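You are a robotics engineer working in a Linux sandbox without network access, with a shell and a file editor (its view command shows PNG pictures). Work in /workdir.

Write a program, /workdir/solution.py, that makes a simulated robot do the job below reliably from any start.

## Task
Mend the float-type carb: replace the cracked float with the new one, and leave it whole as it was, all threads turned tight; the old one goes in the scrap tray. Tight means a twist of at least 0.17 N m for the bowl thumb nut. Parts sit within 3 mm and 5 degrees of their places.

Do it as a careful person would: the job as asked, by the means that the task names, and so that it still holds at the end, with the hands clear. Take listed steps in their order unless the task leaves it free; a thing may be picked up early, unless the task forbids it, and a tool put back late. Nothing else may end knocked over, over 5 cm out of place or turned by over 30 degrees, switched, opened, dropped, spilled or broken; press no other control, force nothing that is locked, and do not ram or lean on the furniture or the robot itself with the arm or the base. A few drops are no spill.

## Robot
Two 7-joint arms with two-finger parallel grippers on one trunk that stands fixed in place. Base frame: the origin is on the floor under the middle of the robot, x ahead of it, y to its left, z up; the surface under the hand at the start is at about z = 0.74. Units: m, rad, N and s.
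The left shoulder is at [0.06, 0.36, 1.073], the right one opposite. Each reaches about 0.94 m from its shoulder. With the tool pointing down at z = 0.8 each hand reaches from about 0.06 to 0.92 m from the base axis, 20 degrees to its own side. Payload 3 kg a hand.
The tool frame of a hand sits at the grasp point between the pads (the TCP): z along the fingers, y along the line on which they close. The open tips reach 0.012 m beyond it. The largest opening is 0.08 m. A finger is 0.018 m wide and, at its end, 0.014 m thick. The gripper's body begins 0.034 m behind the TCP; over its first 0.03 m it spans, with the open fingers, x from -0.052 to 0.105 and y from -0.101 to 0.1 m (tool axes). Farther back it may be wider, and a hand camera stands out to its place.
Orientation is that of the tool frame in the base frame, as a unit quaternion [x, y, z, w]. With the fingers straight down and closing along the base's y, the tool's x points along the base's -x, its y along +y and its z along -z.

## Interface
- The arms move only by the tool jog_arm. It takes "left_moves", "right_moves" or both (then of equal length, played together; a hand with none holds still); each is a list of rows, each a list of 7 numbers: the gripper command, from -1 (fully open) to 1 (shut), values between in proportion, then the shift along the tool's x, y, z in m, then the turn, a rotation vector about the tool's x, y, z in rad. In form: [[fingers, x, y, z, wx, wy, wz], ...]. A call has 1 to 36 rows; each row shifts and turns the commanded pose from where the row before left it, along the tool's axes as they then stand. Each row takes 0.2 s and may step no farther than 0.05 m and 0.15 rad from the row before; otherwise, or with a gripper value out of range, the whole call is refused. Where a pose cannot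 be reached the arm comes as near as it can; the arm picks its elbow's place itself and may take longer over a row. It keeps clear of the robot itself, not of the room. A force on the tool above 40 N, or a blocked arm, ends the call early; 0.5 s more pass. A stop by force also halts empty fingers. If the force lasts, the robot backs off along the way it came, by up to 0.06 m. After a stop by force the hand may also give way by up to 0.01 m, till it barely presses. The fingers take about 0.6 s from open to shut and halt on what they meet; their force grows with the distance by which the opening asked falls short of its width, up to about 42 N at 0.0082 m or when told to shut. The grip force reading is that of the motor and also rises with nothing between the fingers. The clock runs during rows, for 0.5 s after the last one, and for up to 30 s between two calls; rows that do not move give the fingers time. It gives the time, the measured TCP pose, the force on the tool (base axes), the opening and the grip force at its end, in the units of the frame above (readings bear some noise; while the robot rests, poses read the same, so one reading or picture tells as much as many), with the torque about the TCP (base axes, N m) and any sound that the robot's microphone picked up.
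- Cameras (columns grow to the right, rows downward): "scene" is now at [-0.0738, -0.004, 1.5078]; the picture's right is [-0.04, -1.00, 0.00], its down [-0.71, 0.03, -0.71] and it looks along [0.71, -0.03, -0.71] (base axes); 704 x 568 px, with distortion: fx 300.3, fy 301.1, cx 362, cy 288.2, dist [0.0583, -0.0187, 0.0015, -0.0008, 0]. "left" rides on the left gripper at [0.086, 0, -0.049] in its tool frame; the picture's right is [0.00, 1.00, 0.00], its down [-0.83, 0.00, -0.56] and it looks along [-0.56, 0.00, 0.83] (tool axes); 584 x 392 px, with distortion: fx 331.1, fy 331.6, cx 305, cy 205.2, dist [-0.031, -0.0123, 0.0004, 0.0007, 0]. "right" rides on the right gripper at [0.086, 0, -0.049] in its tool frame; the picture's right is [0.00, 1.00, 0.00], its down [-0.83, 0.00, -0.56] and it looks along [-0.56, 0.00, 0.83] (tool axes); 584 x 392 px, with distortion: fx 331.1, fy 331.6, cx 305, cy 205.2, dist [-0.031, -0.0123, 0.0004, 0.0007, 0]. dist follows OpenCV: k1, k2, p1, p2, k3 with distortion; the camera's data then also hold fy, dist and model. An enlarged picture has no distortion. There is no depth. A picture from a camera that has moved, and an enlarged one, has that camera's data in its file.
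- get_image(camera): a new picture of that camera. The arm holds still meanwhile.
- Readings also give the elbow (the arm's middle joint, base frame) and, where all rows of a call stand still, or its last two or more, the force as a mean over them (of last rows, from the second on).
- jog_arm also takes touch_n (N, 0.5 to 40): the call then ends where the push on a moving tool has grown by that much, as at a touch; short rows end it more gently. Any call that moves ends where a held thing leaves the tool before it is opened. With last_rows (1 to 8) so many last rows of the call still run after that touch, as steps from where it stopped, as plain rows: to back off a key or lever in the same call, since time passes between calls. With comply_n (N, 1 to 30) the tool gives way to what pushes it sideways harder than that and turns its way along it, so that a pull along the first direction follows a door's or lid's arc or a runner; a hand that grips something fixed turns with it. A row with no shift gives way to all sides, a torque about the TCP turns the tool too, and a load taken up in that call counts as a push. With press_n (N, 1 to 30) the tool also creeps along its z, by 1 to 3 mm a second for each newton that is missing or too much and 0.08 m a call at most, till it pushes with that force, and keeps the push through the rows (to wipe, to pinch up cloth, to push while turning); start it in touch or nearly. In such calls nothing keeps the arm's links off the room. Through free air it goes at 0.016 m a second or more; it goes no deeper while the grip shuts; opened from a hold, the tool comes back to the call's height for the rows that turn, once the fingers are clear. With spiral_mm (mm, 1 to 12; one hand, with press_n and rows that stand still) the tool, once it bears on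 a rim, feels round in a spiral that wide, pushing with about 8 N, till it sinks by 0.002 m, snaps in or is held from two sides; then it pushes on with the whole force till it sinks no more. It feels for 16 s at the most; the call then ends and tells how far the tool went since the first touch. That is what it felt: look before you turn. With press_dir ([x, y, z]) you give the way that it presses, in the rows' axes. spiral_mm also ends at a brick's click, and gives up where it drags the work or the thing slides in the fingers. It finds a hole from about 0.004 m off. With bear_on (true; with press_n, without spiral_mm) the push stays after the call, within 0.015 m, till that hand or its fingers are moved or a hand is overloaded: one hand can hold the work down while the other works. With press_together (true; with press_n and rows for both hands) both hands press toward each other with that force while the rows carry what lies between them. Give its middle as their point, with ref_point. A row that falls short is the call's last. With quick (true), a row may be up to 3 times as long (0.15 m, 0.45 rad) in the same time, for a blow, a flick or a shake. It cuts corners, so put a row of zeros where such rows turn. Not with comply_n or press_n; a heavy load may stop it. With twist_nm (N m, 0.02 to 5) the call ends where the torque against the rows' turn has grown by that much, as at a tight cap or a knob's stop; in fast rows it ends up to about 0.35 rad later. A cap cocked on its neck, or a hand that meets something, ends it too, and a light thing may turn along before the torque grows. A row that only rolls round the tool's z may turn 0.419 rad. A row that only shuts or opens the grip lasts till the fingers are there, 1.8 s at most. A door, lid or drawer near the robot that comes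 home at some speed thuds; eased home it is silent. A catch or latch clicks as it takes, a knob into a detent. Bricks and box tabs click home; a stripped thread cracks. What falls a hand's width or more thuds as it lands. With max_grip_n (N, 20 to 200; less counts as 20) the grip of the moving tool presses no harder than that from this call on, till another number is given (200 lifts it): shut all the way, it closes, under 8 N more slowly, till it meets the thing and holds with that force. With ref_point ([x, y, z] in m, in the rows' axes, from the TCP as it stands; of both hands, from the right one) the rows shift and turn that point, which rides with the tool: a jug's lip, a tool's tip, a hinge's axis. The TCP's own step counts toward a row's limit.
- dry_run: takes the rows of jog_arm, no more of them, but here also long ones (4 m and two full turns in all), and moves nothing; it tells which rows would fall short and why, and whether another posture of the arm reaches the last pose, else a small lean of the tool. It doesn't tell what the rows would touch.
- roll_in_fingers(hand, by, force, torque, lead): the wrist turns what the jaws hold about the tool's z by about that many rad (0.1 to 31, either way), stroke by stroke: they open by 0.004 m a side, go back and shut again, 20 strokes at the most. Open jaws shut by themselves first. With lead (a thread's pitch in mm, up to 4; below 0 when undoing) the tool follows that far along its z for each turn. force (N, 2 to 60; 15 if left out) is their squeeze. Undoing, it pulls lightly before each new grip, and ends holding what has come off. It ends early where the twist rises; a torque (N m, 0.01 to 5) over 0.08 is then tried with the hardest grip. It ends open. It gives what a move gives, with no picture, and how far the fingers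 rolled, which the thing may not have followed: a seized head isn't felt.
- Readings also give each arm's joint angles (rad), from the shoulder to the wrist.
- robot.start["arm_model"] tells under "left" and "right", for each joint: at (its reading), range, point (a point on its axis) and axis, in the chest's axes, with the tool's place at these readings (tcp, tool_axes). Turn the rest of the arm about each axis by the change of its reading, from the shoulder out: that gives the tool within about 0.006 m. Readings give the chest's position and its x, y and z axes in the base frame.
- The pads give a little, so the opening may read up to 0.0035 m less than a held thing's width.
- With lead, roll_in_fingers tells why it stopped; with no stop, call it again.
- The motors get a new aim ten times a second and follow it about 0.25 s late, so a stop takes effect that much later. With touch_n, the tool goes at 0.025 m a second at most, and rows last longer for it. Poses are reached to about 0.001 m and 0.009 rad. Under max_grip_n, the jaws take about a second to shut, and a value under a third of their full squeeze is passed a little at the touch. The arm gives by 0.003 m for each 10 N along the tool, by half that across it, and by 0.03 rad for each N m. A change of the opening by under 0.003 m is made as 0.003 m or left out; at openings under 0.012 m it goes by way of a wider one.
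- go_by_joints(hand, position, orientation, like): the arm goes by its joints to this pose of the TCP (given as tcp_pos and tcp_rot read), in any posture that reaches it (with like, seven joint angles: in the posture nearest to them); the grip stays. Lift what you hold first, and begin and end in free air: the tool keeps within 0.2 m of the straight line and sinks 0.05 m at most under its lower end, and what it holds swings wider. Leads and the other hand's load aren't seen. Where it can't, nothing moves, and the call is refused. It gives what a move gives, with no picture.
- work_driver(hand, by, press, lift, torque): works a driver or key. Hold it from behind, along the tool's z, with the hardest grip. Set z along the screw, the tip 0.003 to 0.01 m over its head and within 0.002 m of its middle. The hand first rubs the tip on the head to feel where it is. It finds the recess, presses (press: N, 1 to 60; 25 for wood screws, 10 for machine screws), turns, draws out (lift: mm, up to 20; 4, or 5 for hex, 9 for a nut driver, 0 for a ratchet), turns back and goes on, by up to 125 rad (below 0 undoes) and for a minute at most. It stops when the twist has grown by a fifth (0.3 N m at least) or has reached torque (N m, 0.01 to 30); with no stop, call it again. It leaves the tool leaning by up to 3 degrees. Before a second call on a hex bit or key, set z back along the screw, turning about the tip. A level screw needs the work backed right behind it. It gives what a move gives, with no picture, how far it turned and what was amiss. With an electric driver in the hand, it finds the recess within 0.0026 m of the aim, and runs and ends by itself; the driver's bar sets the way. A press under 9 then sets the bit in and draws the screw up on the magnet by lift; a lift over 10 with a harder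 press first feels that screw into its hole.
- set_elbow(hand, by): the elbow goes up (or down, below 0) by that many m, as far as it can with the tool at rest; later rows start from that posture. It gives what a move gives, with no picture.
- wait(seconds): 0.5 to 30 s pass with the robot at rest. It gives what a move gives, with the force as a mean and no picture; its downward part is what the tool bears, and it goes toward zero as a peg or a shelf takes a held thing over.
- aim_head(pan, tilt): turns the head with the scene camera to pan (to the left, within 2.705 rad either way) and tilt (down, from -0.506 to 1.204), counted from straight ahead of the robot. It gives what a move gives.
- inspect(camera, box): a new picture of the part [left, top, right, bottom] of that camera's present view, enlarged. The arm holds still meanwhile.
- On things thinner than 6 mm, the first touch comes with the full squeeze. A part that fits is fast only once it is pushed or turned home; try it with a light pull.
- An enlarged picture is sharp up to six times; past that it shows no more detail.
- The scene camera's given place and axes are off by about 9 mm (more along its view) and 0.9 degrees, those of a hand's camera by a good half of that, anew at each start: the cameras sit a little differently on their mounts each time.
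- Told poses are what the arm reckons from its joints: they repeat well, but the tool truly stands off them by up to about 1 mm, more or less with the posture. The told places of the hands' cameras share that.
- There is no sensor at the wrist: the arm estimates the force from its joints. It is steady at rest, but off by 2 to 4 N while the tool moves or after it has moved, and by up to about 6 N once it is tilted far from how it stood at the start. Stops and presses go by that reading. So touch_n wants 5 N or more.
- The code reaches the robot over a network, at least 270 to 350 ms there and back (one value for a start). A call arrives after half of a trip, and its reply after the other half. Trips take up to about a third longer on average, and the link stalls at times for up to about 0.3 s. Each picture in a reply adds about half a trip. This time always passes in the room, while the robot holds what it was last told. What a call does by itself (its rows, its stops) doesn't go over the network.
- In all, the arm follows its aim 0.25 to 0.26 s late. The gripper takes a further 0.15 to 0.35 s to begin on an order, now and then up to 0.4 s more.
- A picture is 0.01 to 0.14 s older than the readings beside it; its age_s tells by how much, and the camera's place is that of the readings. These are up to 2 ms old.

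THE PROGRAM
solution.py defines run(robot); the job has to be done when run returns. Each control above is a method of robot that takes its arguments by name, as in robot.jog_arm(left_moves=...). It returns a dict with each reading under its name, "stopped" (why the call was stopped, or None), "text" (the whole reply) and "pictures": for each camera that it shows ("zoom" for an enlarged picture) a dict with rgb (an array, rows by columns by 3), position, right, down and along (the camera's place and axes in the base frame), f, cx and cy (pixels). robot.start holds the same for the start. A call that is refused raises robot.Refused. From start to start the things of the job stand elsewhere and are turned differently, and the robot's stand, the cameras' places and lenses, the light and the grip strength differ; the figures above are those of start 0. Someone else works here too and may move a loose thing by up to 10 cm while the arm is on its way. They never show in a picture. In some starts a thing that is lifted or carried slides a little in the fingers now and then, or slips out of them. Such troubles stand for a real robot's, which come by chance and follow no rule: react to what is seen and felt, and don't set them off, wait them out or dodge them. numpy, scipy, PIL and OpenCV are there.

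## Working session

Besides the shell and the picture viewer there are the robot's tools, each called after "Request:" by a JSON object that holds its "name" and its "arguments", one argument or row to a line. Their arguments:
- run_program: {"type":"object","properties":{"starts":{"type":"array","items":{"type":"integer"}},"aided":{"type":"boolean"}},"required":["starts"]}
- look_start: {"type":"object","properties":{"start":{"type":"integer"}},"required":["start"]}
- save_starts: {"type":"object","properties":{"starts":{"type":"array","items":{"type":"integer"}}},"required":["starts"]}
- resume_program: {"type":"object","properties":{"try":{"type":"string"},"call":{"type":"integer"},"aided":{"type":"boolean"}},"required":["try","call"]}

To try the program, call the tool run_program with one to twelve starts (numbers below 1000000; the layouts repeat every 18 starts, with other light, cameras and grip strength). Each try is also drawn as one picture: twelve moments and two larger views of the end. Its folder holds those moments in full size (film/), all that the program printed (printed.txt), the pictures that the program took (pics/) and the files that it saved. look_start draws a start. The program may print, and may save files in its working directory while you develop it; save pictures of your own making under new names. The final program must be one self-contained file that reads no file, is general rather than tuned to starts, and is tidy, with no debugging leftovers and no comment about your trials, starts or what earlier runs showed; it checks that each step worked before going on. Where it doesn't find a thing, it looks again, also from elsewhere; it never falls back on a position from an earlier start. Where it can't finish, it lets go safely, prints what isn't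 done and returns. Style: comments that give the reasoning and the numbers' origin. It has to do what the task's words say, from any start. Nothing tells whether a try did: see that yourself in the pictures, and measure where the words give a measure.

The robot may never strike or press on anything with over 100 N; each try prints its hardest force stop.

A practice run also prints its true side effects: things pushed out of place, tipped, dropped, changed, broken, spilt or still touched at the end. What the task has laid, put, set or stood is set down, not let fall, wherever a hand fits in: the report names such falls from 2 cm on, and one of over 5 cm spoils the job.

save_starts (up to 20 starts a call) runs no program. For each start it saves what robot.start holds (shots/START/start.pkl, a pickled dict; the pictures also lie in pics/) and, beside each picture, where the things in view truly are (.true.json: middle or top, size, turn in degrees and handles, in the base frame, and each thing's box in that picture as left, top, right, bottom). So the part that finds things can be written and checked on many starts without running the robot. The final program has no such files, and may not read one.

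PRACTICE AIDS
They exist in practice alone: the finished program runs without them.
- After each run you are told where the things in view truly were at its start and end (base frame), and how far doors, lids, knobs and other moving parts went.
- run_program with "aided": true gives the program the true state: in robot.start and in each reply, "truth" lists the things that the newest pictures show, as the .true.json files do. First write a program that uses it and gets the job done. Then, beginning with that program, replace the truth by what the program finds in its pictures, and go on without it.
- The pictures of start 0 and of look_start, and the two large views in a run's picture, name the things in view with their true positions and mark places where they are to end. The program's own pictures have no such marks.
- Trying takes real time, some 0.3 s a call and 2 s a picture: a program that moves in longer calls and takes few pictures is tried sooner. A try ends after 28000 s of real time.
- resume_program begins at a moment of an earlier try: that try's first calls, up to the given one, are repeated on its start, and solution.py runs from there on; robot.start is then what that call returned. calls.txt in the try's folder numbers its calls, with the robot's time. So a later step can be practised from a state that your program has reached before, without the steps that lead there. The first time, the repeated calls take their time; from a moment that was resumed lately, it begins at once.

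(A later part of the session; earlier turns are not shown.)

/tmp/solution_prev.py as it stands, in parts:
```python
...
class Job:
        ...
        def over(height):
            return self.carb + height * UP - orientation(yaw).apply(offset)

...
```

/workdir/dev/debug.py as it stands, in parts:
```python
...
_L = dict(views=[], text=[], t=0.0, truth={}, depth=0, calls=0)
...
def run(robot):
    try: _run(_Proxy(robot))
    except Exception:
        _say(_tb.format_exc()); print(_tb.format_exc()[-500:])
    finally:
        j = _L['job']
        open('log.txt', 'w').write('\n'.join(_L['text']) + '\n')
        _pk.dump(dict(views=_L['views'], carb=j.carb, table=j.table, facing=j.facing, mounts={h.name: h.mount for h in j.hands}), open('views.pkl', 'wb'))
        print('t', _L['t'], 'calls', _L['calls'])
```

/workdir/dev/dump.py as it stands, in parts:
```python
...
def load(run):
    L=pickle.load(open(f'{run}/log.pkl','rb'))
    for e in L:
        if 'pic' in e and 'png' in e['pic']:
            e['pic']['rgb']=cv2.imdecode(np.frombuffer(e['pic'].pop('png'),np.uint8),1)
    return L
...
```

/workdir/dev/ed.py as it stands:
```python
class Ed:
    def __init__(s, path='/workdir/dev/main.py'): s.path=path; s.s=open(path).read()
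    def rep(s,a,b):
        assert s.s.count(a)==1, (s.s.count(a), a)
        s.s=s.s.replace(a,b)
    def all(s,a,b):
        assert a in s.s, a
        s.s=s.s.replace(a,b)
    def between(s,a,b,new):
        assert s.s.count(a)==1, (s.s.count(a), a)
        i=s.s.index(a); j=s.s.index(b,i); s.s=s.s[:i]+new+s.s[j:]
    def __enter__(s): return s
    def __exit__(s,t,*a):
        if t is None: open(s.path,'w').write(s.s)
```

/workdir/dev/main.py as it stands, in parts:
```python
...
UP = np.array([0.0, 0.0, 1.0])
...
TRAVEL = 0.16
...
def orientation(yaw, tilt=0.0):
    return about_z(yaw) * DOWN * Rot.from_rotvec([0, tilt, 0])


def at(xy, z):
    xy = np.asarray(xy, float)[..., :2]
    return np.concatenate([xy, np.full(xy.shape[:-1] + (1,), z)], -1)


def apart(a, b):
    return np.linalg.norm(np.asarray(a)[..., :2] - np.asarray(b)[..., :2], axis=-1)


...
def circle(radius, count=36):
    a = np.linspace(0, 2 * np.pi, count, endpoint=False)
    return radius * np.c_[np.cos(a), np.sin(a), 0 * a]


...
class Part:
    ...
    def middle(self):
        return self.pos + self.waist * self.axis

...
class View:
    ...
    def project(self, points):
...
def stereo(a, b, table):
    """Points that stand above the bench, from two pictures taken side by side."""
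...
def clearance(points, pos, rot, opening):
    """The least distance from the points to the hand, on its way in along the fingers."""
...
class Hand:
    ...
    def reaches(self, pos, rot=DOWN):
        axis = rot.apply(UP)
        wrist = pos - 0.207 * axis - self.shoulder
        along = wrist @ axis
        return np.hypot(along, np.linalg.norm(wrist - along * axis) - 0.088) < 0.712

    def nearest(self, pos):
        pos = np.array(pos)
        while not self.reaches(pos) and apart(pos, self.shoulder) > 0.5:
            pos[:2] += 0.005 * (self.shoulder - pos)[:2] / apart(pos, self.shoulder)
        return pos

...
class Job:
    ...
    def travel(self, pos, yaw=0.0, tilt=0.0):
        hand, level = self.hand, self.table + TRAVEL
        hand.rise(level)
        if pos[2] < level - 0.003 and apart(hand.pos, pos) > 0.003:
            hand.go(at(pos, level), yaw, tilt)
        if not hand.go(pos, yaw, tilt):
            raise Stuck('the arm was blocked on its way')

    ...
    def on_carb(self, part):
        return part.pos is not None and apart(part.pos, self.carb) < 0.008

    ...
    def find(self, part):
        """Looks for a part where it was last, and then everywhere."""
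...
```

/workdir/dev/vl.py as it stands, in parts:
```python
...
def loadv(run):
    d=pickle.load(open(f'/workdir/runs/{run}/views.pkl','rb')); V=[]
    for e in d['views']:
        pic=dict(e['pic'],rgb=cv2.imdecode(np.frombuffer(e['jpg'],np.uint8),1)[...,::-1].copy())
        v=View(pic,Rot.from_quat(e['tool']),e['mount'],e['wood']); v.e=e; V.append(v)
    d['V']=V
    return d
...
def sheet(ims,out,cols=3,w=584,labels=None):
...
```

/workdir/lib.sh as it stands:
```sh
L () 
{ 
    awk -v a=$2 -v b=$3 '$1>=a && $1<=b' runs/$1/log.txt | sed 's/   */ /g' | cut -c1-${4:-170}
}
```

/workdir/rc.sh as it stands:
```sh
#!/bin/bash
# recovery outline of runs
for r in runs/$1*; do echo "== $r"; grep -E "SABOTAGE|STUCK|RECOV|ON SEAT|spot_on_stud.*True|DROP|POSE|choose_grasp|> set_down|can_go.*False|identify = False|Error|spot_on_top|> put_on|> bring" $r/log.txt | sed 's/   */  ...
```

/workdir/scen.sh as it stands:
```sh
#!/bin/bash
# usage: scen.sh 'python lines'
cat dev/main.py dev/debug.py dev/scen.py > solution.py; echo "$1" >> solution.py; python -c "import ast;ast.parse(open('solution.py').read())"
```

```bash
cd /workdir; ./rc.sh 030 'SABOT|STUCK|RECOV|POSE|choose|Error|DROP' 175 | head -90
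```

```text
== runs/030_start111
35 POSE new float [ 0.6759 -0.0085 0.749 ] -> [ 0.6759 -0.0085 0.7498] [0. 0. 1.] TRUE [0.676, -0.009] z[0.74, 0.759] yaw-5.0 tilt0
131 < choose_grasp float bowl True = (left,0.3491,0) TRUE [0.656, -0.097] z[0.74, 0.778] yaw-90.0 tilt0
141 SABOTAGE float bowl [-0.2319 0.0136 0.122 ] 1.1
149 POSE float bowl [0.6624 0.0468 0.7669] -> [0.6624 0.0468 0.7671] [-0.99 0.14 -0. ] TRUE [0.66, 0.047] z[0.734, 0.799] yaw82.0 tilt90
150 < choose_grasp float bowl True = (left,-0.3146,-0.5) TRUE [0.66, 0.047] z[0.734, 0.799] yaw82.0 tilt90
171 POSE float bowl [0.591 0.1199 0.757 ] -> [0.591 0.1199 0.7564] [0. 0. 1.] TRUE [0.592, 0.12] z[0.74, 0.778] yaw14.0 tilt0
175 < choose_grasp float bowl True = (left,0,0) TRUE [0.592, 0.12] z[0.74, 0.778] yaw14.0 tilt0
185 SABOTAGE float bowl [-0.2327 -0.0046 0.1282] 1.1
194 POSE float bowl [ 0.6664 -0.0966 0.7668] -> [ 0.6664 -0.0966 0.767 ] [-0.3 0.95 -0. ] TRUE [0.666, -0.094] z[0.733, 0.8] yaw18.0 tilt90
195 < choose_grasp float bowl True = (left,-1.441,-0.5) TRUE [0.666, -0.094] z[0.733, 0.8] yaw18.0 tilt90
216 POSE float bowl [0.5902 0.1188 0.7563] -> [0.5902 0.1188 0.7564] [0. 0. 1.] TRUE [0.591, 0.119] z[0.74, 0.778] yaw105.0 tilt0
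216 < choose_grasp float bowl True = (left,0,0) TRUE [0.591, 0.119] z[0.74, 0.778] yaw105.0 tilt0
226 SABOTAGE float bowl [-0.217 0.0442 0.1289] 1.1
234 POSE float bowl [0.6803 0.0289 0.7566] -> [0.6803 0.0289 0.7564] [0. 0. 1.] TRUE [0.681, 0.029] z[0.74, 0.778] yaw130.0 tilt0
234 < choose_grasp float bowl True = (left,-0.1745,0) TRUE [0.681, 0.029] z[0.74, 0.778] yaw130.0 tilt0
244 SABOTAGE float bowl [-0.2126 0.0415 0.126 ] 1.1
261 POSE float bowl [0.5722 0.088 0.7664] -> [0.5722 0.088 0.767 ] [-0.14 -0.99 0. ] TRUE [0.572, 0.085] z[0.734, 0.799] yaw172.0 tilt90
262 < choose_grasp float bowl True = (left,-1.714,0.87) TRUE [0.572, 0.085] z[0.734, 0.799] yaw172.0 tilt90
283 POSE float bowl [0.6697 0.0868 0.7576] -> [0.6697 0.0868 0.7564] [0. 0. 1.] TRUE [0.671, 0.087] z[0.74, 0.779] yaw-15.0 tilt0
283 < choose_grasp float bowl True = (left,0,0) TRUE [0.671, 0.087] z[0.74, 0.779] yaw-15.0 tilt0
290 RECOVERED float bowl
== runs/030_start2
35 POSE new float [ 0.6266 -0.0315 0.75 ] -> [ 0.6266 -0.0315 0.7502] [0. 0. 1.] TRUE [0.626, -0.032] z[0.74, 0.759] yaw176.0 tilt0
132 < choose_grasp float bowl True = (right,0.3491,0.35) TRUE [0.59, -0.113] z[0.74, 0.778] yaw-90.0 tilt0
151 < choose_grasp float bowl True = (right,0.6981,0.35) TRUE [0.591, -0.112] z[0.74, 0.778] yaw-110.0 tilt0
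170 < choose_grasp float bowl True = (right,-0.3491,-0.35) TRUE [0.589, -0.113] z[0.74, 0.778] yaw-153.0 tilt0
189 < choose_grasp float bowl True = (right,3.491,-0.35) TRUE [0.591, -0.113] z[0.74, 0.778] yaw-133.0 tilt0
208 < choose_grasp float bowl True = (right,-0.8727,-0.35) TRUE [0.591, -0.113] z[0.74, 0.778] yaw26.0 tilt0
227 < choose_grasp float bowl True = (right,2.793,0.35) TRUE [0.591, -0.112] z[0.74, 0.778] yaw77.0 tilt0
235 DROP float bowl between [ 0.5909 -0.1123 0.7729] [ 0.5909 -0.1119 0.901 ]
240 POSE float bowl [ 0.5954 -0.1051 0.757 ] -> [ 0.5954 -0.1051 0.7568] [0. 0. 1.] TRUE [0.595, -0.106] z[0.74, 0.778] yaw86.0 tilt0
241 < choose_grasp float bowl True = (right,0.3491,0.35) TRUE [0.595, -0.106] z[0.74, 0.778] yaw86.0 tilt0
261 < choose_grasp float bowl True = (right,2.269,0.35) TRUE [0.59, -0.111] z[0.74, 0.778] yaw66.0 tilt0
289 < choose_grasp float bowl True = (right,0.1745,-0.5) TRUE [0.591, -0.112] z[0.74, 0.778] yaw-64.0 tilt0
320 < choose_grasp float bowl True = (right,-0.1745,-0.5) TRUE [0.591, -0.112] z[0.74, 0.778] yaw-74.0 tilt0
350 < choose_grasp float bowl True = (right,3.316,-0.5) TRUE [0.591, -0.112] z[0.74, 0.778] yaw-64.0 tilt0
386 < choose_grasp float bowl True = (right,0,0.35) TRUE [0.591, -0.112] z[0.74, 0.778] yaw106.0 tilt0
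424 < choose_grasp float bowl True = (right,-0.8727,-0.5) TRUE [0.588, -0.113] z[0.74, 0.778] yaw105.0 tilt0
463 < choose_grasp float bowl True = (right,3.142,-0.35) TRUE [0.591, -0.112] z[0.74, 0.778] yaw155.0 tilt0
484 POSE float bowl [ 0.5912 -0.1115 0.757 ] -> [ 0.5912 -0.1115 0.7568] [0. 0. 1.] TRUE [0.591, -0.112] z[0.74, 0.778] yaw-25.0 tilt0
504 < choose_grasp float bowl True = (left,0,-0.5) TRUE [0.591, -0.112] z[0.74, 0.778] yaw-25.0 tilt0
544 < choose_grasp float bowl True = (left,0.3491,0.35) TRUE [0.591, -0.112] z[0.74, 0.778] yaw-26.0 tilt0
563 < choose_grasp float bowl True = (left,0.6981,0.35) TRUE [0.592, -0.113] z[0.74, 0.778] yaw-45.0 tilt0
582 < choose_grasp float bowl True = (left,-1.047,-0.35) TRUE [0.592, -0.112] z[0.74, 0.778] yaw-85.0 tilt0
601 < choose_grasp float bowl True = (left,-0.3491,-0.35) TRUE [0.59, -0.113] z[0.74, 0.778] yaw-26.0 tilt0
620 < choose_grasp float bowl True = (left,-1.396,-0.35) TRUE [0.591, -0.113] z[0.74, 0.778] yaw-6.0 tilt0
628 DROP float bowl between [ 0.5897 -0.1138 0.7729] [ 0.5898 -0.114 0.9002]
628 STUCK the float bowl could not be brought to the carb
== runs/030_start7
35 POSE new float [0.4897 0.0556 0.7496] -> [0.4897 0.0556 0.75 ] [0. 0. 1.] TRUE [0.489, 0.056] z[0.74, 0.759] yaw130.0 tilt0
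87 DROP thumb nut between [ 0.6705 -0.0509 0.9004] [ 0.5257 -0.0503 0.9006]
92 POSE thumb nut [ 0.536 -0.0504 0.7491] -> [ 0.536 -0.0504 0.75 ] [0. 0. 1.] TRUE [0.535, -0.05] z[0.74, 0.754] yaw144.0 tilt0
124 < choose_grasp float bowl True = (right,-0.1745,0) TRUE [0.548, -0.129] z[0.74, 0.778] yaw-90.0 tilt0
134 SABOTAGE float bowl [-0.2038 0.0348 0.1138] 1.1
142 POSE float bowl [ 0.5698 -0.0278 0.7633] -> [ 0.5698 -0.0278 0.7625] [-0.01 -0. -1. ] TRUE [0.569, -0.028] z[0.74, 0.778] yaw-141.0 tilt180
143 < choose_grasp float bowl True = (right,0.2812,-0.5) TRUE [0.569, -0.028] z[0.74, 0.778] yaw-141.0 tilt180
165 POSE float bowl [ 0.5178 -0.1606 0.7663] -> [ 0.5178 -0.1606 0.7673] [-1. -0. -0.] TRUE [0.514, -0.16] z[0.733, 0.8] yaw-90.0 tilt90
170 < choose_grasp float bowl True = (right,0.1755,-0.5) TRUE [0.514, -0.16] z[0.733, 0.8] yaw-90.0 tilt90
178 DROP float bowl between [ 0.5137 -0.1613 0.7739] [ 0.5134 -0.1615 0.8874]
184 POSE float bowl [ 0.5247 -0.1501 0.7675] -> [ 0.5247 -0.1501 0.7673] [-1. -0.08 -0. ] TRUE [0.522, -0.15] z[0.738, 0.795] yaw-85.0 tilt90
185 < choose_grasp float bowl True = (right,0.08215,-0.5) TRUE [0.522, -0.15] z[0.738, 0.795] yaw-85.0 tilt90
206 POSE float bowl [ 0.4949 -0.1582 0.7575] -> [ 0.4949 -0.1582 0.7566] [0. 0. 1.] TRUE [0.494, -0.158] z[0.74, 0.778] yaw-49.0 tilt0
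206 < choose_grasp float bowl True = (right,1.396,0) TRUE [0.494, -0.158] z[0.74, 0.778] yaw-49.0 tilt0
216 SABOTAGE float bowl [-0.2319 0.0046 0.1236] 1.1
224 POSE float bowl [0.5535 0.0105 0.7631] -> [0.5535 0.0105 0.7625] [-0.01 0. -1. ] TRUE [0.553, 0.01] z[0.74, 0.778] yaw-38.0 tilt180
228 < choose_grasp float bowl True = (right,0.3088,-0.5) TRUE [0.553, 0.01] z[0.74, 0.778] yaw-38.0 tilt180
250 POSE float bowl [ 0.5176 -0.1466 0.7671] -> [ 0.5176 -0.1466 0.7673] [-1. -0. -0.] TRUE [0.514, -0.146] z[0.74, 0.793] yaw-90.0 tilt90
251 < choose_grasp float bowl True = (right,0.0009746,-0.5) TRUE [0.514, -0.146] z[0.74, 0.793] yaw-90.0 tilt90
272 POSE float bowl [ 0.4927 -0.1764 0.7566] -> [ 0.4927 -0.1764 0.7566] [0. 0. 1.] TRUE [0.492, -0.176] z[0.74, 0.778] yaw-88.0 tilt0
272 < choose_grasp float bowl True = (right,1.745,0) TRUE [0.492, -0.176] z[0.74, 0.778] yaw-88.0 tilt0
282 SABOTAGE float bowl [-0.2246 0.0017 0.1132] 1.1
290 POSE float bowl [0.519 0.0156 0.7669] -> [0.519 0.0156 0.7672] [-0.23 -0.97 0. ] TRUE [0.517, 0.013] z[0.736, 0.797] yaw-13.0 tilt90
291 < choose_grasp float bowl True = (right,1.337,-0.5) TRUE [0.517, 0.013] z[0.736, 0.797] yaw-13.0 tilt90
312 POSE float bowl [ 0.485 -0.1777 0.7567] -> [ 0.485 -0.1777 0.7566] [0. 0. 1.] TRUE [0.484, -0.178] z[0.74, 0.778] yaw-102.0 tilt0
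312 < choose_grasp float bowl True = (right,1.92,0) TRUE [0.484, -0.178] z[0.74, 0.778] yaw-102.0 tilt0
322 SABOTAGE float bowl [-0.2061 0.0203 0.1141] 1.1
330 POSE float bowl [ 0.5945 -0.0142 0.7677] -> [ 0.5945 -0.0142 0.7672] [-0.92 -0.39 -0. ] TRUE [0.591, -0.015] z[0.738, 0.796] yaw-67.0 tilt90
331 < choose_grasp float bowl True = (right,0.4039,-0.5) TRUE [0.591, -0.015] z[0.738, 0.796] yaw-67.0 tilt90
352 POSE float bowl [ 0.4927 -0.1808 0.7569] -> [ 0.4927 -0.1808 0.7566] [0. 0. 1.] TRUE [0.492, -0.181] z[0.74, 0.779] yaw173.0 tilt0
352 < choose_grasp float bowl True = (right,1.92,0) TRUE [0.492, -0.181] z[0.74, 0.779] yaw173.0 tilt0
359 RECOVERED float bowl
```

```bash
cd /workdir && . ./lib.sh; L 030_start2 122 152 170 | grep -v '^[0-9 .]* \. ' ; cat > dev/t44.py <<'EOF'
from vl import *
d=loadv('030_start2'); V=d['V']
ids=[i for i,v in enumerate(V) if any(u[0]=='stereo' for u in v.e['uses'])]; print(ids,[V[i].e['call'] for i in ids])
ims=[]
for i in ids[:3]:
    a,b=V[i],V[i-1]
    c=stereo(a,b,d['table'])
    im=a.picture['rgb'].copy()
    for p,q in zip(a.project(c),c):
        h=(q[2]-d['table'])/0.1
        cv2.circle(im,tuple(int(x) for x in p),1,(int(255*min(h,1)),int(255*(1-min(h,1))),0),-1)
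    ims.append(im)
    near=c[(apart(c,[0.59,-0.113])<0.09)&(apart(c,[0.59,-0.113])>0.0387)]; print(i,len(near),near[near[:,2]>0.765][:12].tolist())
sheet(ims,'/workdir/pics/s.png',2,700)
EOF
cd dev; python t44.py
```

```text
122 243.4 < set_down = True 
122 243.4 > find float bowl
122 243.4 > spot float bowl [ 0.5901 -0.1115 0.9007] 0
125 246.1 < spot = True 
125 246.1 > bring float bowl carb
125 246.1 > find float bowl
125 246.1 > spot float bowl [ 0.5902 -0.112 0.9007] 0
127 248.2 < spot = True 
127 248.2 > take float bowl True
131 252.2 < stereo v25 v24 0.7407 = <(1099, 3)> [0.3s]
132 252.2 < can_go [ 0.5903 -0.112 0.773 ] 0.3491 0.35 = True [0.0s]
132 252.2 < choose_grasp float bowl True = (right,0.3491,0.35) TRUE [0.59, -0.113] z[0.74, 0.778] yaw-90.0 tilt0 [0.5s]
134 255.6 < locate v26 float bowl (([ 0.5903 -0.112 0.7407],[0. 0. 1.])) 0.012 (0.003,0.003,1e-05) = S([ 0.5903 -0.1119 0.7407] ax=[0. 0. 1.] e=0.78 c=0.95) TRUE [0.59, -
136 260.9 < locate v27 float bowl (([ 0.5903 -0.1119 0.7407],[0. 0. 1.])) 0.012 (0.003,0.003,1e-05) = S([ 0.5901 -0.1123 0.7407] ax=[0. 0. 1.] e=0.77 c=0.88) TRUE [0.59, 
139 266.5 < take = True 
139 266.5 > park float bowl
142 270.1 < bare_room v28 <(201, 201, 2)> 0.7407 0.002 = <(201, 201)> [0.0s]
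143 270.1 < can_go [ 0.59 -0.1115 0.7728] -0 0.35 = True [0.0s]
143 270.1 > set_down float bowl [ 0.5901 -0.1115 0.7407] -0 0.35
147 282.9 < set_down = True 
147 282.9 > find float bowl
147 282.9 > spot float bowl [ 0.5901 -0.1115 0.9007] 0
150 286.2 < spot = True 
150 286.2 > take float bowl True
151 286.2 < can_go [ 0.5912 -0.1118 0.773 ] 0.6981 0.35 = True [0.0s]
151 286.2 < choose_grasp float bowl True = (right,0.6981,0.35) TRUE [0.591, -0.112] z[0.74, 0.778] yaw-110.0 tilt0 [0.1s]
[16, 25] [39, 131]
16 39 [[0.666, -0.156, 0.768], [0.672, -0.15, 0.768], [0.672, -0.14400000000000002, 0.768], [0.672, -0.14400000000000002, 0.774], [0.672, -0.138, 0.768]]
25 47 [[0.672, -0.15, 0.768], [0.672, -0.14400000000000002, 0.768], [0.672, -0.138, 0.768], [0.672, -0.132, 0.768]]
```

View /workdir/pics/s.png

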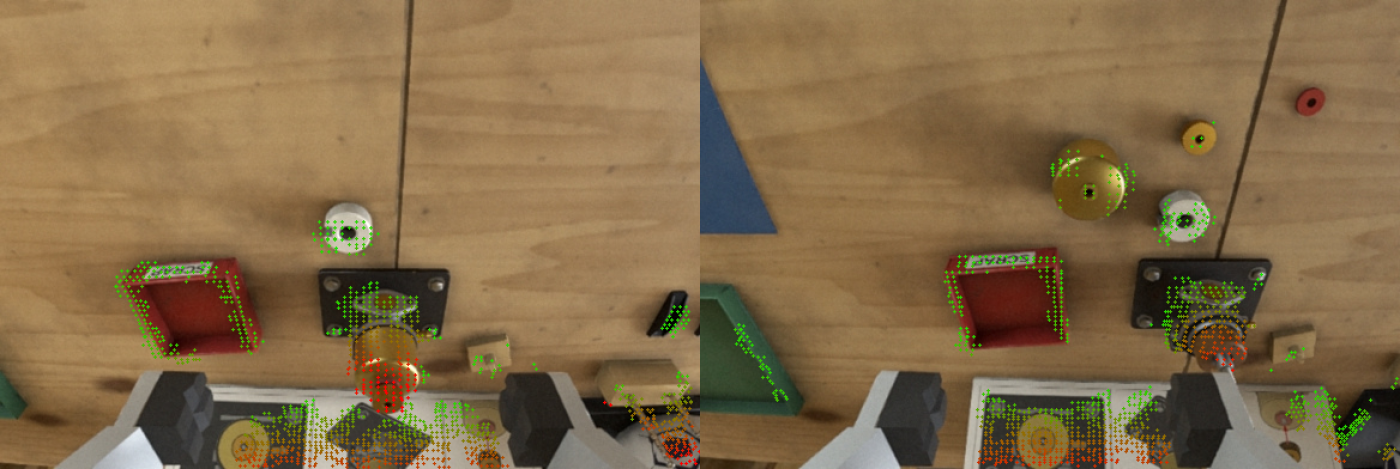

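```bash
cd /workdir && . ./lib.sh; L 030_start2 131 132 170 | head; L 030_start2 122 125 170 | grep ' \. '; python - <<'EOF'
import pickle,sys
sys.path.insert(0,'/workdir/dev')
from vl import *
d=loadv('030_start2'); V=d['V']
c=stereo(V[25],V[24],d['table'])
p=np.array([0.5903,-0.112,0.7407])
c=c[apart(c,p)>0.0387]
for yaw in (0,0.7,1.5,3): print(yaw,[round(clearance(c,p+0.03*UP,orientation(yaw,t),0.0669),4) for t in (0,0.35)])
n=c[apart(c,p)<0.06]; print((n-p).round(3))
EOF
```

```text
131 252.2 < stereo v25 v24 0.7407 = <(1099, 3)> [0.3s]
132 252.2 < can_go [ 0.5903 -0.112 0.773 ] 0.3491 0.35 = True [0.0s]
132 252.2 < choose_grasp float bowl True = (right,0.3491,0.35) TRUE [0.59, -0.113] z[0.74, 0.778] yaw-90.0 tilt0 [0.5s]
122 243.4 . r 2 [ 0.5897 -0.112 0.7715] y-0.00 ax0.006,-0.004 F [-0.9, 0.4, 0.9] Tz -0.06 w 0.0609 
123 245.0 . r 4 [ 0.5901 -0.1121 0.8998] y-0.00 ax0.006,-0.004 F [0.2, 1.8, -0.1] Tz -0.03 w 0.0609 
124 246.1 . r 1 [ 0.5899 -0.1118 0.9012] y-0.00 ax0.006,-0.004 F [0.1, 1.5, -0.3] Tz -0.07 w 0.0609 
0 [np.float64(0.0137), np.float64(0.0096)]
0.7 [np.float64(0.029), np.float64(0.025)]
1.5 [np.float64(0.021), np.float64(0.0238)]
3 [np.float64(0.0137), np.float64(0.0153)]
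[]
```

```bash
cd /workdir && ls runs/030_start2/pics | sed -n 1,12p; ls runs/030_start2/pics | wc -l; grep -n "get_image" runs/030_start2/calls.txt | sed -n 1,14p | cut -c1-120
```

```text
000_left.json
000_left.png
000_right.json
000_right.png
000_scene.json
000_scene.png
005_zoom.json
005_zoom.png
007_right.json
007_right.png
010_zoom.json
010_zoom.png
238
6:6 10.9 s get_image
28:28 45.2 s get_image
30:30 48.7 s get_image
32:32 51.2 s get_image
37:37 59.5 s get_image
39:39 61.2 s get_image
88:88 168.8 s get_image
95:95 184.5 s get_image
103:103 197.7 s get_image
110:110 213.5 s get_image
118:118 229.5 s get_image
125:125 246.6 s get_image
127:127 248.6 s get_image
129:129 250.9 s get_image
```

```bash
cd /workdir && ls runs/030_start2/pics | grep -E "^1[23]" | grep png | tr '\n' ' '; cat >> dev/vl.py <<'EOF'
EOF
python - <<'EOF'
import pickle,sys
sys.path.insert(0,'/workdir/dev')
from vl import *
d=loadv('030_start2'); V=d['V']
for i,n in ((24,130),(25,132)):
    im=cv2.imread(f'/workdir/runs/030_start2/pics/{n}_right.png')[...,::-1].copy()
    print(abs(im-V[i].image).mean()); V[i].image=im.astype(np.float32)
c=stereo(V[25],V[24],d['table']); print(c.shape)
p=np.array([0.5903,-0.112,0.7407])
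c=c[apart(c,p)>0.0387]
for yaw in (0,0.7,1.5,3): print(yaw,[round(clearance(c,p+0.03*UP,orientation(yaw,t),0.0669),4) for t in (0,0.35)])
n=c[apart(c,p)<0.075]; print((n-p).round(3))
EOF
```

```text
120_right.png 130_right.png 138_right.png 29.198374[ WARN:0@0.666] global loadsave.cpp:275 findDecoder imread_('/workdir/runs/030_start2/pics/132_right.png'): can't open/read file: check file path/integrity
Traceback (most recent call last):
  File "<stdin>", line 6, in <module>
TypeError: 'NoneType' object is not subscriptable
```

```bash
cd /workdir && python - <<'EOF'
import sys; sys.path.insert(0,'dev')
from ed import Ed
with Ed('/workdir/dev/debug.py') as e:
    e.rep("dict(views=_L['views'],","dict(views=_L['views'], surveys=j.surveys,")
EOF
./scen.sh "_scenario(('nut','washer','bowl'), [('bowl',4,_flip)], 1)
def _stop(self, part): raise _Enough
_close = Job.close_on
Job.close_on = lambda self, part: _stop(self, part) if not self.on_carb(part) else _close(self, part)"
```

```text
(no output)
```

Request:
{"name": "run_program", "arguments": {
  "starts": [2],
  "aided": true
}}

```text
start 2: the program ran to its end; ended at 269 s after 140 calls; force stops 0; side effects: none; picture: runs/031_start2/film.png
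truly, at the start (base frame, m): new float middle [0.626, -0.032, 0.749], turned 176.0 degrees; float bowl middle [0.72, 0.0, 0.817], turned -90.0 degrees; fiber washer middle [0.72, 0.0, 0.838], turned -90.0 degrees; bowl thumb nut middle [0.72, 0.0, 0.847], turned -90.0 degrees; scrap tray top [0.718, -0.181, 0.744], turned -84.0 degrees; push rod middle [0.823, 0.271, 0.801], turned -90.0 degrees; head nut middle [0.64, 0.33, 0.748], turned -90.0 degrees; push rod middle [0.824, 0.321, 0.801], turned -90.0 degrees; rocker arm middle [0.735, 0.295, 0.746], turned -90.0 degrees; washer peg middle [0.789, 0.117, 0.754], turned -74.0 degrees; head nut middle [0.64, 0.38, 0.748], turned -90.0 degrees; rocker arm middle [0.735, 0.35, 0.746], turned -90.0 degrees; push rod stand middle [0.825, 0.295, 0.758], turned -90.0 degrees; rocker nut middle [0.7, 0.415, 0.749], turned -90.0 degrees; head nut middle [0.64, 0.43, 0.748], turned -90.0 degrees; blue valve spring middle [0.76, 0.415, 0.752], turned -90.0 degrees
truly, at the end (base frame, m): new float middle [0.626, -0.032, 0.749], turned 176.0 degrees; float bowl middle [0.59, -0.112, 0.759], turned -90.0 degrees; fiber washer middle [0.533, 0.049, 0.742], turned -90.0 degrees; bowl thumb nut middle [0.559, -0.032, 0.747], turned 82.0 degrees; cracked float middle [0.72, 0.0, 0.811], turned -90.0 degrees; scrap tray top [0.718, -0.181, 0.744], turned -84.0 degrees; head nut middle [0.64, 0.48, 0.748], turned -90.0 degrees; head nut middle [0.64, 0.43, 0.748], turned -90.0 degrees; head nut middle [0.64, 0.38, 0.748], turned -90.0 degrees; head nut middle [0.64, 0.33, 0.748], turned -90.0 degrees; rocker nut middle [0.7, 0.47, 0.749], turned -90.0 degrees; rocker nut middle [0.7, 0.415, 0.749], turned -90.0 degrees
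Stopped: scenario over. Not done: thumb nut to the bench, fibre washer to the bench, float bowl to the bench, cracked float to the tray, new float to the carb, float bowl to the carb, fibre washer to the carb, thumb nut to the carb
t 268.7 calls 140
```

```bash
cd /workdir && grep -E "choose_grasp|stereo" runs/031_start2/log.txt | cut -c1-150; python - <<'EOF'
import pickle,sys
sys.path.insert(0,'/workdir/dev')
from vl import *
d=loadv('031_start2'); V=d['V']
place,c=d['surveys'][-1]; print(place,c.shape)
for yaw in (0,0.7,1.5,3): print(yaw,[round(clearance(c,place+0.03*UP,orientation(yaw,t),0.0669),4) for t in (0,0.35)])
n=c[apart(c,place)<0.075]; print((n-place).round(3))
i=[i for i,v in enumerate(V) if any(u[0]=='stereo' for u in v.e['uses'])][-1]
a=V[i]; im=a.picture['rgb'].copy()
for p in a.project(n): cv2.circle(im,tuple(int(x) for x in p),1,(255,0,255),-1)
sheet([im],'/workdir/pics/s.png',1,800)
EOF
```

```text
 39   61.0 < stereo v16 v15 0.741 = <(1251, 3)>  [0.3s]
131  250.3    < stereo v25 v24 0.741 = <(1131, 3)>  [0.3s]
131  250.3   < choose_grasp float bowl True = (right,0.1745,0) TRUE [0.59, -0.112] z[0.74, 0.778] yaw-90.0 tilt0 [0.5s]
[ 0.5899 -0.1114  0.741 ] (657, 3)
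0 [np.float64(0.1584), np.float64(0.1448)]
0.7 [np.float64(0.1218), np.float64(0.1165)]
1.5 [np.float64(0.1271), np.float64(0.1377)]
3 [np.float64(0.1323), np.float64(0.1647)]
[]
```

```bash
cd /workdir && . ./lib.sh; grep -n "40" runs/030_start7/log.txt | grep STOP | cut -c1-220; grep -B3 -A3 -E "STOP.*(above|over|force on)" runs/030_start7/log.txt | sed 's/   */ /g' | cut -c1-200 | head -30; grep -h STOP runs/030_start7/log.txt | sed 's/.*STOP//' | cut -c1-40 | sort | uniq -c
```

```text
137:103  185.5    . r 14 {'touch_n': 6} [ 0.4929 -0.0904  0.7525] y0.00 ax-0.004,-0.002 F [-0.6, 1.2, 1.0] Tz 0.11 w 0.0187 STOP in row 9 (right hand): the force on the tool passed its limit at 40 N (the reading
 22 32.2 < calibrate = <8> 
 23 34.9 . r 2 [ 0.6699 -0.0499 0.8777] y0.01 ax0.004,0.000 F [-2.8, 1.7, -1.9] Tz -0.02 w 0.0 
 24 35.9 . r 1 [ 0.6699 -0.0496 0.8732] y-0.00 ax0.004,-0.000 F [-1.2, 1.3, 0.3] Tz 0.09 w 0.0 
 25 38.7 . r 21 {'touch_n': 6} [ 0.6704 -0.0499 0.8668] y-0.00 ax0.004,-0.000 F [-1.4, 0.8, -0.7] Tz 0.11 w 0.0 STOP in row 10 (right hand): the force on the tool changed by as much as was asked; the
 25 38.7 mount [ 4.73 -3.49 -15.56] [-0.32 -0.09 -0.76] [ 0.6705 -0.0501 0.8545] 1.0
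 26 40.2 . r 1 [ 0.6707 -0.0505 0.9008] y0.00 ax0.002,0.002 F [-1.1, 1.2, -0.3] Tz 0.01 w 0.0796 
 27 41.6 . r 3 [ 0.6496 -0.0498 0.9798] y0.00 ax0.002,0.002 F [-1.6, 1.7, -0.8] Tz -0.01 w 0.0796 
--
100 174.9 > set_down fibre washer [ 0.4925 -0.0901 0.7405] -0 0
101 176.6 . r 2 [ 0.4919 -0.0893 0.9009] y0.00 ax-0.002,-0.000 F [-1.6, 2.1, -1.7] Tz -0.03 w 0.0187 
102 183.0 . r 4 {'touch_n': 8} [ 0.4923 -0.0904 0.7599] y0.00 ax-0.004,-0.002 F [-0.5, 1.5, 0.1] Tz 0.08 w 0.0187 
103 185.5 . r 14 {'touch_n': 6} [ 0.4929 -0.0904 0.7525] y0.00 ax-0.004,-0.002 F [-0.6, 1.2, 1.0] Tz 0.11 w 0.0187 STOP in row 9 (right hand): the force on the tool passed its limit at 40 N (the readi
104 186.9 . r 2 [ 0.4928 -0.0904 0.7525] y0.00 ax-0.004,-0.002 F [-0.9, 1.4, 0.9] Tz 0.09 w 0.0268 
104 186.9 < set_down = True 
104 186.9 > find fibre washer
--
115 204.0 > set_down float bowl [ 0.5485 -0.1301 0.7405] -0 0
116 206.0 . r 3 [ 0.5488 -0.1297 0.9013] y0.00 ax-0.004,-0.002 F [-1.2, 2.8, -1.0] Tz -0.18 w 0.0529 
117 211.7 . r 4 {'touch_n': 8} [ 0.5485 -0.1291 0.7779] y0.00 ax-0.004,-0.002 F [-0.6, 1.6, -0.7] Tz 0.13 w 0.0529 
118 214.3 . r 14 {'touch_n': 6} [ 0.5493 -0.1292 0.7705] y0.00 ax-0.004,-0.002 F [-1.9, 3.2, -0.2] Tz 0.05 w 0.0529 STOP in row 9 (right hand): the force on the tool changed by as much as was asked; t
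119 215.8 . r 2 [ 0.5488 -0.1293 0.7705] y0.00 ax-0.004,-0.002 F [-1.9, 2.6, -1.3] Tz -0.01 w 0.0611 
119 215.8 < set_down = True 
119 215.8 > find float bowl
--
155 267.7 > set_down float bowl [ 0.5085 -0.1621 0.7405] -0 0.87
156 270.9 . r 7 [ 0.5147 -0.1623 0.9009] y-0.00 ax-0.764,0.004 F [-2.3, 0.6, -1.4] Tz 0.02 w 0.0524 
157 276.4 . r 3 {'touch_n': 8} [ 0.5132 -0.1627 0.7802] y-0.00 ax-0.763,0.004 F [-0.6, 1.3, -2.9] Tz 0.22 w 0.0524 
158 279.1 . r 14 {'touch_n': 6} [ 0.5137 -0.1628 0.7737] y-0.00 ax-0.765,0.004 F [-1.2, 0.2, -0.7] Tz 0.07 w 0.0522 STOP in row 10 (right hand): the force on the tool changed by as much as was asked; 
159 280.7 . r 2 [ 0.5137 -0.1628 0.7737] y-0.00 ax-0.765,0.004 F [-1.1, 0.3, -1.4] Tz 0.06 w 0.0613 
159 280.7 < set_down = True 
      2  in row 10 (right hand): the force on th
      3  in row 11 (right hand): the force on th
      1  in row 27 (right hand): the held thing 
      1  in row 4 (right hand): the held thing l
      1  in row 8 (right hand): the force on the
      4  in row 9 (right hand): the force on the
```

```bash
cd /workdir && python - <<'EOF'
import json,glob
seen={}
for f in sorted(glob.glob('shots/*/pics/*scene.true.json')):
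    T=json.load(open(f)); T=T if isinstance(T,list) else T.get('things',T.get('truth'))
    carb=[t for t in T if t['name']=='float bowl'][0]['centre']
    for t in T:
        if 'foot_top_z' in t and t['foot_top_z'][1]>0.82:
            seen.setdefault(t['name'],[]).append((round(t['centre'][0]-carb[0],3),round(t['centre'][1]-carb[1],3),t['foot_top_z'][1],t.get('size')))
for k,v in seen.items(): print(k,len(v),v[:3])
EOF
ls runs/029_start106/film | head -20
```

```text
float bowl 18 [(0.0, 0.0, 0.836, [0.054, 0.053, 0.038]), (0.0, 0.0, 0.836, [0.054, 0.053, 0.038]), (0.0, 0.0, 0.836, [0.054, 0.053, 0.038])]
fiber washer 18 [(0.0, 0.0, 0.84, [0.02, 0.02, 0.004]), (0.0, 0.0, 0.84, [0.02, 0.02, 0.004]), (0.0, 0.0, 0.84, [0.02, 0.02, 0.004])]
bowl thumb nut 18 [(0.0, 0.0, 0.854, [0.024, 0.024, 0.014]), (0.0, 0.0, 0.854, [0.024, 0.024, 0.014]), (0.0, 0.0, 0.854, [0.024, 0.024, 0.014])]
push rod 34 [(0.103, 0.271, 0.857, [0.006, 0.006, 0.111]), (0.104, 0.321, 0.857, [0.006, 0.006, 0.111]), (0.103, 0.271, 0.857, [0.006, 0.006, 0.111])]
soccer ball 1 [(0.212, 0.392, 0.983, [0.196, 0.196, 0.196])]
carburetor leaflet 1 [(0.228, -0.12, 1.005, [0.42, 0.193, 0.265])]
00_0s.png
01_41s.png
02_67s.png
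03_105s.png
04_148s.png
05_213s.png
06_266s.png
07_376s.png
08_515s.png
09_672s.png
10_747s.png
11_862s.png
```

View /workdir/runs/029_start106/film.png

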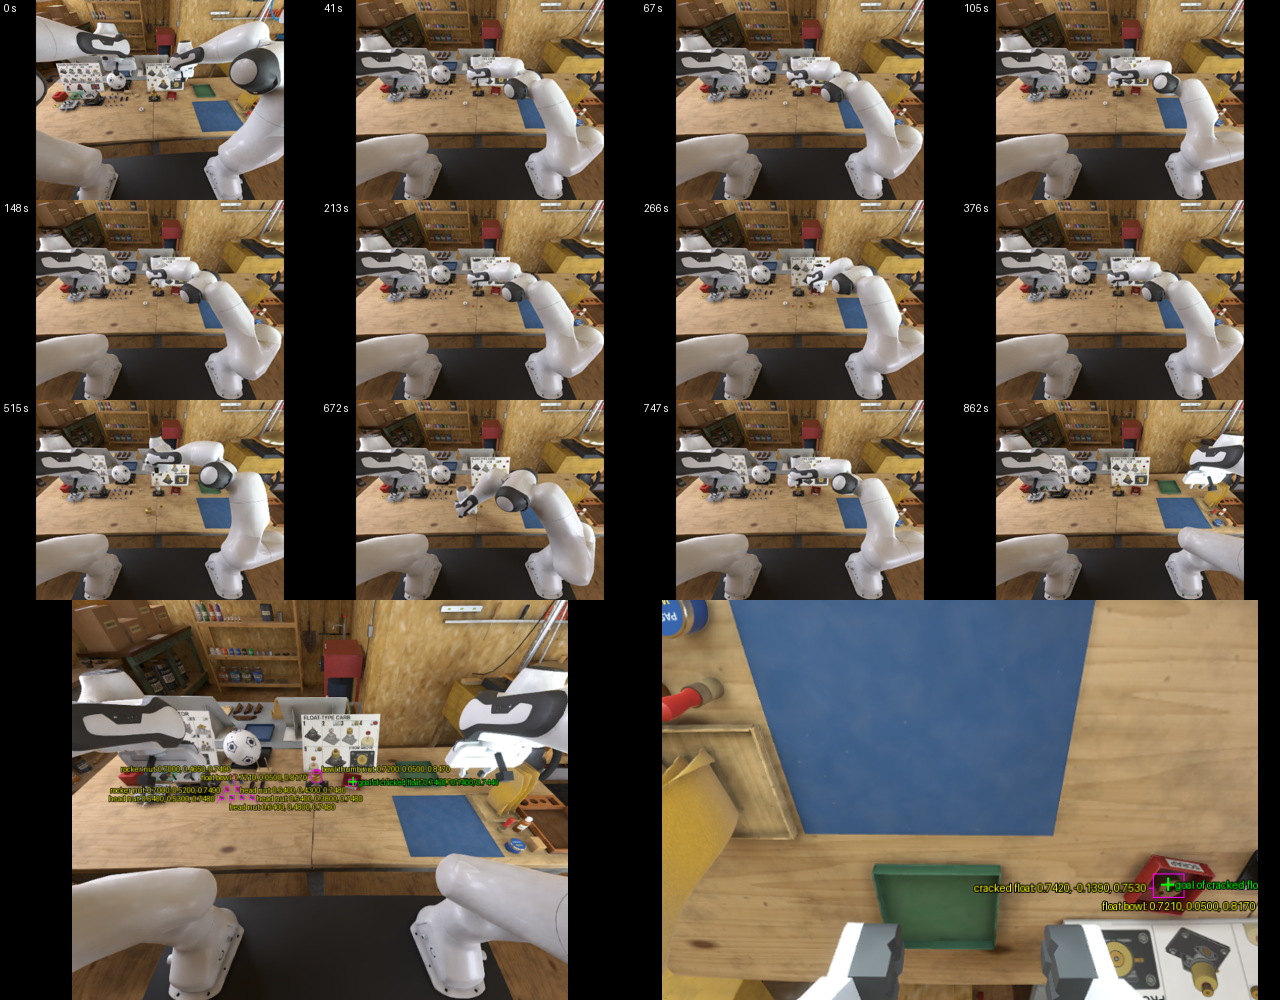

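```bash
cd /workdir/dev && cat > e12.py <<'EOF'
from ed import Ed
with Ed() as e:
    e.rep("""    boxes, counts = np.unique(np.round(points / 0.006), axis=0, return_counts=True)
    return boxes[counts >= 6] * 0.006
""","""    boxes, counts = np.unique(np.round(points / 0.006), axis=0, return_counts=True)
    points = boxes[counts >= 6] * 0.006
    return points[KDTree(points).query_ball_point(points, 0.013, return_length=True) >= 4]
""")
    e.rep("from scipy.spatial.transform import","from scipy.spatial import KDTree\nfrom scipy.spatial.transform import")
    e.rep("""            for middle, radius in known + [(self.carb, 0.06), (self.tray[0], 0.08)]:
                cloud = cloud[apart(cloud, middle) > radius]
""","""            for middle, radius in known + [(self.carb, 0.06), (self.tray[0], 0.08)]:
                cloud = cloud[apart(cloud, middle) > radius]
            eye = views[::self.hand.side][0].eye
            for part in (part for part in self.parts if part.pos is not None):
                share = (eye[2] - part.middle[2]) / (eye[2] - cloud[:, 2:])
                cloud = cloud[apart(eye + share * (cloud - eye), part.middle) > part.radius]
""")
    e.rep("""                      if apart(place, wanted) < 0.16 and all(user.reaches(place + part.grip * UP) for user in users)]
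""","""                      if apart(place, wanted) < 0.16 and all(user.reaches(place + part.grip * UP) for user in users)
                      and all(apart(place, before) > 0.04 for before, *_ in self.tried[-2:])]
""")
    e.rep("""            if attempt or not self.on_carb(part):
                self.find(part)
""","""            if attempt % 5 == 4:
                self.surveys = []
            if attempt or not self.on_carb(part):
                self.find(part)
""")
    e.rep("""    def viewpoints(self, last):
        \"\"\"Places to look from, the likeliest first.\"\"\"
        if last is not None:
            yield at(last, self.table + TRAVEL), 0.0
            yield at(last, self.table + 0.26) + [-0.12, 0, 0], 0.0
""","""    def over(self, place):
        \"\"\"The nearest point to a place at travelling height that is clear of the tall things round the work.\"\"\"
        return self.hand.nearest(at(self.carb[:2] + np.clip((place - self.carb)[:2], [-0.35, -0.36], [0.04, 0.36]),
                                    self.table + TRAVEL))

    def viewpoints(self, last):
        \"\"\"Places to look from, the likeliest first.\"\"\"
        if last is not None:
            yield self.over(last), 0.0
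            yield self.over(last) + [-0.12, 0, 0.1], 0.0
""")
    e.rep("""                self.travel(hand.nearest(at(seen, self.table + TRAVEL) + [0, aside, 0]), yaw)
""","""                self.travel(self.over(seen + [0, aside, 0]), yaw)
""")
    e.rep("""                pos, yaw = at(tray[0], self.table + TRAVEL), 0.0
                if apart(self.hand.pos, self.hand.nearest(pos)) < 0.05:
""","""                pos, yaw = self.over(tray[0]), 0.0
                if apart(self.hand.pos, pos) < 0.05:
""")
    e.rep("""            self.travel(self.hand.nearest(at(part.pos, self.table + TRAVEL)))
""","""            self.travel(self.over(part.pos))
""")
EOF
python e12.py; python - <<'EOF'
from vl import *
import glob
for r in sorted(glob.glob('/workdir/runs/029*'))[:12]:
    d=loadv(r.split('/')[-1]); V=d['V']
    for i,v in enumerate(V):
        if any(u[0]=='stereo' for u in v.e['uses']):
            other=V[i-1] if v.e['hand']=='right' else V[i+1]
            c=stereo(v,other,d['table'])
            rods=[t for t in v.e['truth'].values() if t['name'] in('push rod','washer peg')]
            print(r[-3:],i,len(c),[(t['name'][:4],int(((apart(c,np.array(t['centre']))<0.015)&(c[:,2]>t['foot_top_z'][1]-0.02)).sum())) for t in rods])
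EOF
```

```text
101 15 1201 [('wash', 18), ('push', 0)]
101 25 1511 [('wash', 16), ('push', 2)]
101 40 1145 [('wash', 0)]
101 48 891 [('wash', 10)]
102 28 1189 [('wash', 8), ('push', 0)]
102 51 963 [('wash', 0)]
102 56 1311 [('wash', 8), ('push', 0)]
102 62 1090 [('wash', 2)]
103 15 1014 [('wash', 11), ('push', 0)]
103 24 1000 [('wash', 0)]
103 34 1035 [('wash', 14)]
103 40 1000 [('wash', 16), ('push', 0)]
104 16 1039 [('wash', 15), ('push', 0)]
104 25 649 [('wash', 0)]
104 30 1356 [('push', 6), ('wash', 16)]
104 50 683 [('wash', 15), ('push', 0)]
104 65 757 [('wash', 7)]
105 17 1086 [('wash', 15)]
105 35 937 [('wash', 0)]
105 41 1408 [('wash', 12), ('push', 0)]
106 16 1031 [('wash', 0), ('push', 0)]
106 25 1178 []
106 30 1185 [('wash', 12), ('push', 0)]
106 36 773 []
106 67 575 [('wash', 1)]
107 16 1048 [('wash', 9), ('push', 0)]
107 25 1015 [('wash', 0)]
108 21 1195 [('wash', 2)]
108 30 950 []
108 35 1678 [('wash', 20), ('push', 0)]
108 49 1044 []
108 55 1005 [('wash', 0), ('push', 0)]
109 16 1050 [('wash', 6)]
109 25 581 [('wash', 4)]
109 30 1430 [('wash', 0)]
109 42 828 [('wash', 4), ('push', 0)]
110 16 1114 [('wash', 1), ('push', 0)]
110 25 1015 [('wash', 0)]
110 34 912 [('wash', 10), ('push', 0)]
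111 15 1125 [('wash', 0), ('push', 0)]
111 25 1502 [('wash', 15), ('push', 6)]
112 16 1136 [('wash', 15)]
112 25 1071 [('wash', 0)]
112 30 1907 [('wash', 17), ('push', 0)]
112 45 784 []
112 58 1364 [('wash', 14), ('push', 0)]
```

```bash
cd /workdir/dev && cat > t45.py <<'EOF'
from vl import *
import glob, main_028
ims=[];lab=[]
for r in sorted(glob.glob('/workdir/runs/029*')+glob.glob('/workdir/runs/022*')):
    d=loadv(r.split('/')[-1]); V=d['V']; carb=d['carb']
    for i,v in enumerate(V):
        if any(u[0]=='stereo' for u in v.e['uses']):
            other=V[i-1] if v.e['hand']=='right' else V[i+1]
            rod=carb+[0.103,0.271,0.11]
            if apart(rod,v.e['tcp'])>0.24: continue
            cs=[f(v,other,d['table']) for f in (main_028.stereo,stereo)]
            print(r[-3:],i,(rod-v.e['tcp']).round(2),v.project(rod).round(),other.project(rod).round(),[(int((apart(c,rod)<0.012).sum()),round(c[apart(c,rod)<0.012,2].max(initial=0),3)) for c in cs])
            im=v.picture['rgb'].copy()
            for p in v.project(cs[1]): cv2.circle(im,tuple(int(x) for x in p),0,(255,0,255),-1)
            ims.append(im); lab.append(f'{r[-3:]} {i}')
sheet(ims[:6],'/workdir/pics/s.png',3,460,lab)
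EOF
python t45.py
```

```text
t14 30 [ 0.13  0.09 -0.13] [411. 293.] [364. 295.] [(55, np.float64(0.846)), (54, np.float64(0.846))]
t22 30 [ 0.08  0.2  -0.13] [574. 257.] [527. 258.] [(45, np.float64(0.828)), (45, np.float64(0.828))]
102 56 [ 0.21  0.1  -0.13] [412. 364.] [370. 364.] [(20, np.float64(0.804)), (20, np.float64(0.804))]
104 30 [ 0.13  0.09 -0.13] [418. 299.] [369. 299.] [(50, np.float64(0.852)), (50, np.float64(0.852))]
112 30 [ 0.08  0.2  -0.13] [568. 249.] [517. 252.] [(46, np.float64(0.852)), (45, np.float64(0.846))]
```

View /workdir/pics/s.png

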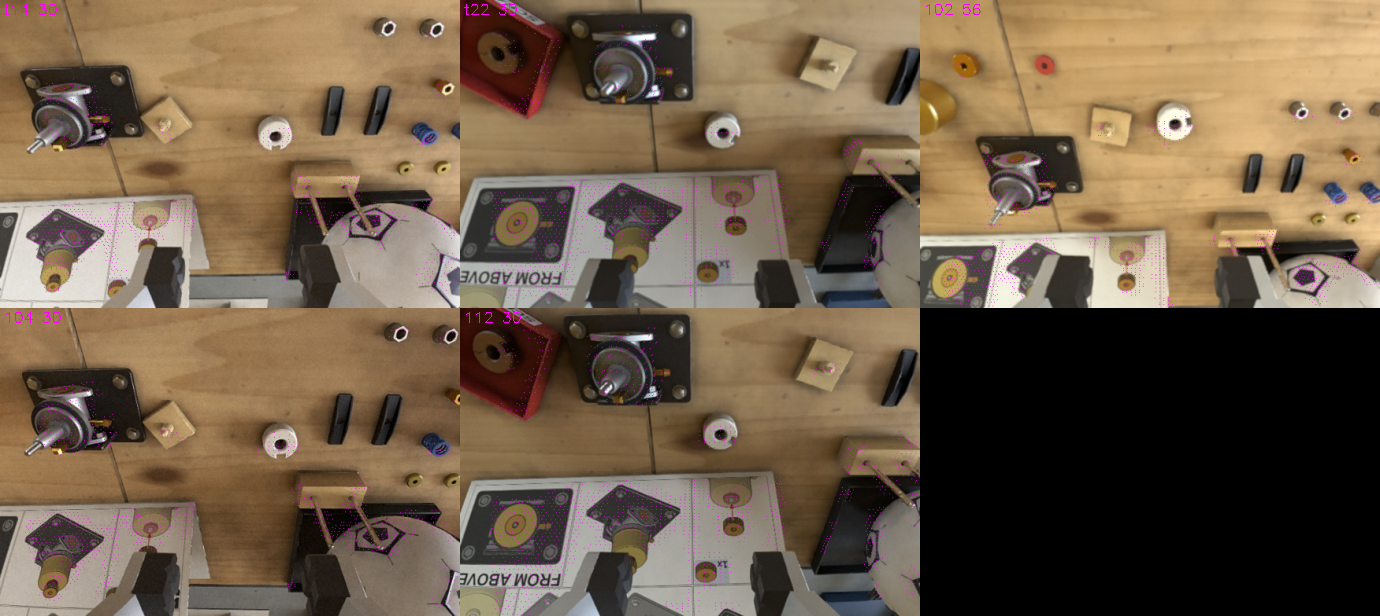

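```bash
cd /workdir && ./scen.sh "_scenario(('nut','washer'), [('washer',4,_near),('nut',2,_near)], 3)"
```

```text
(no output)
```

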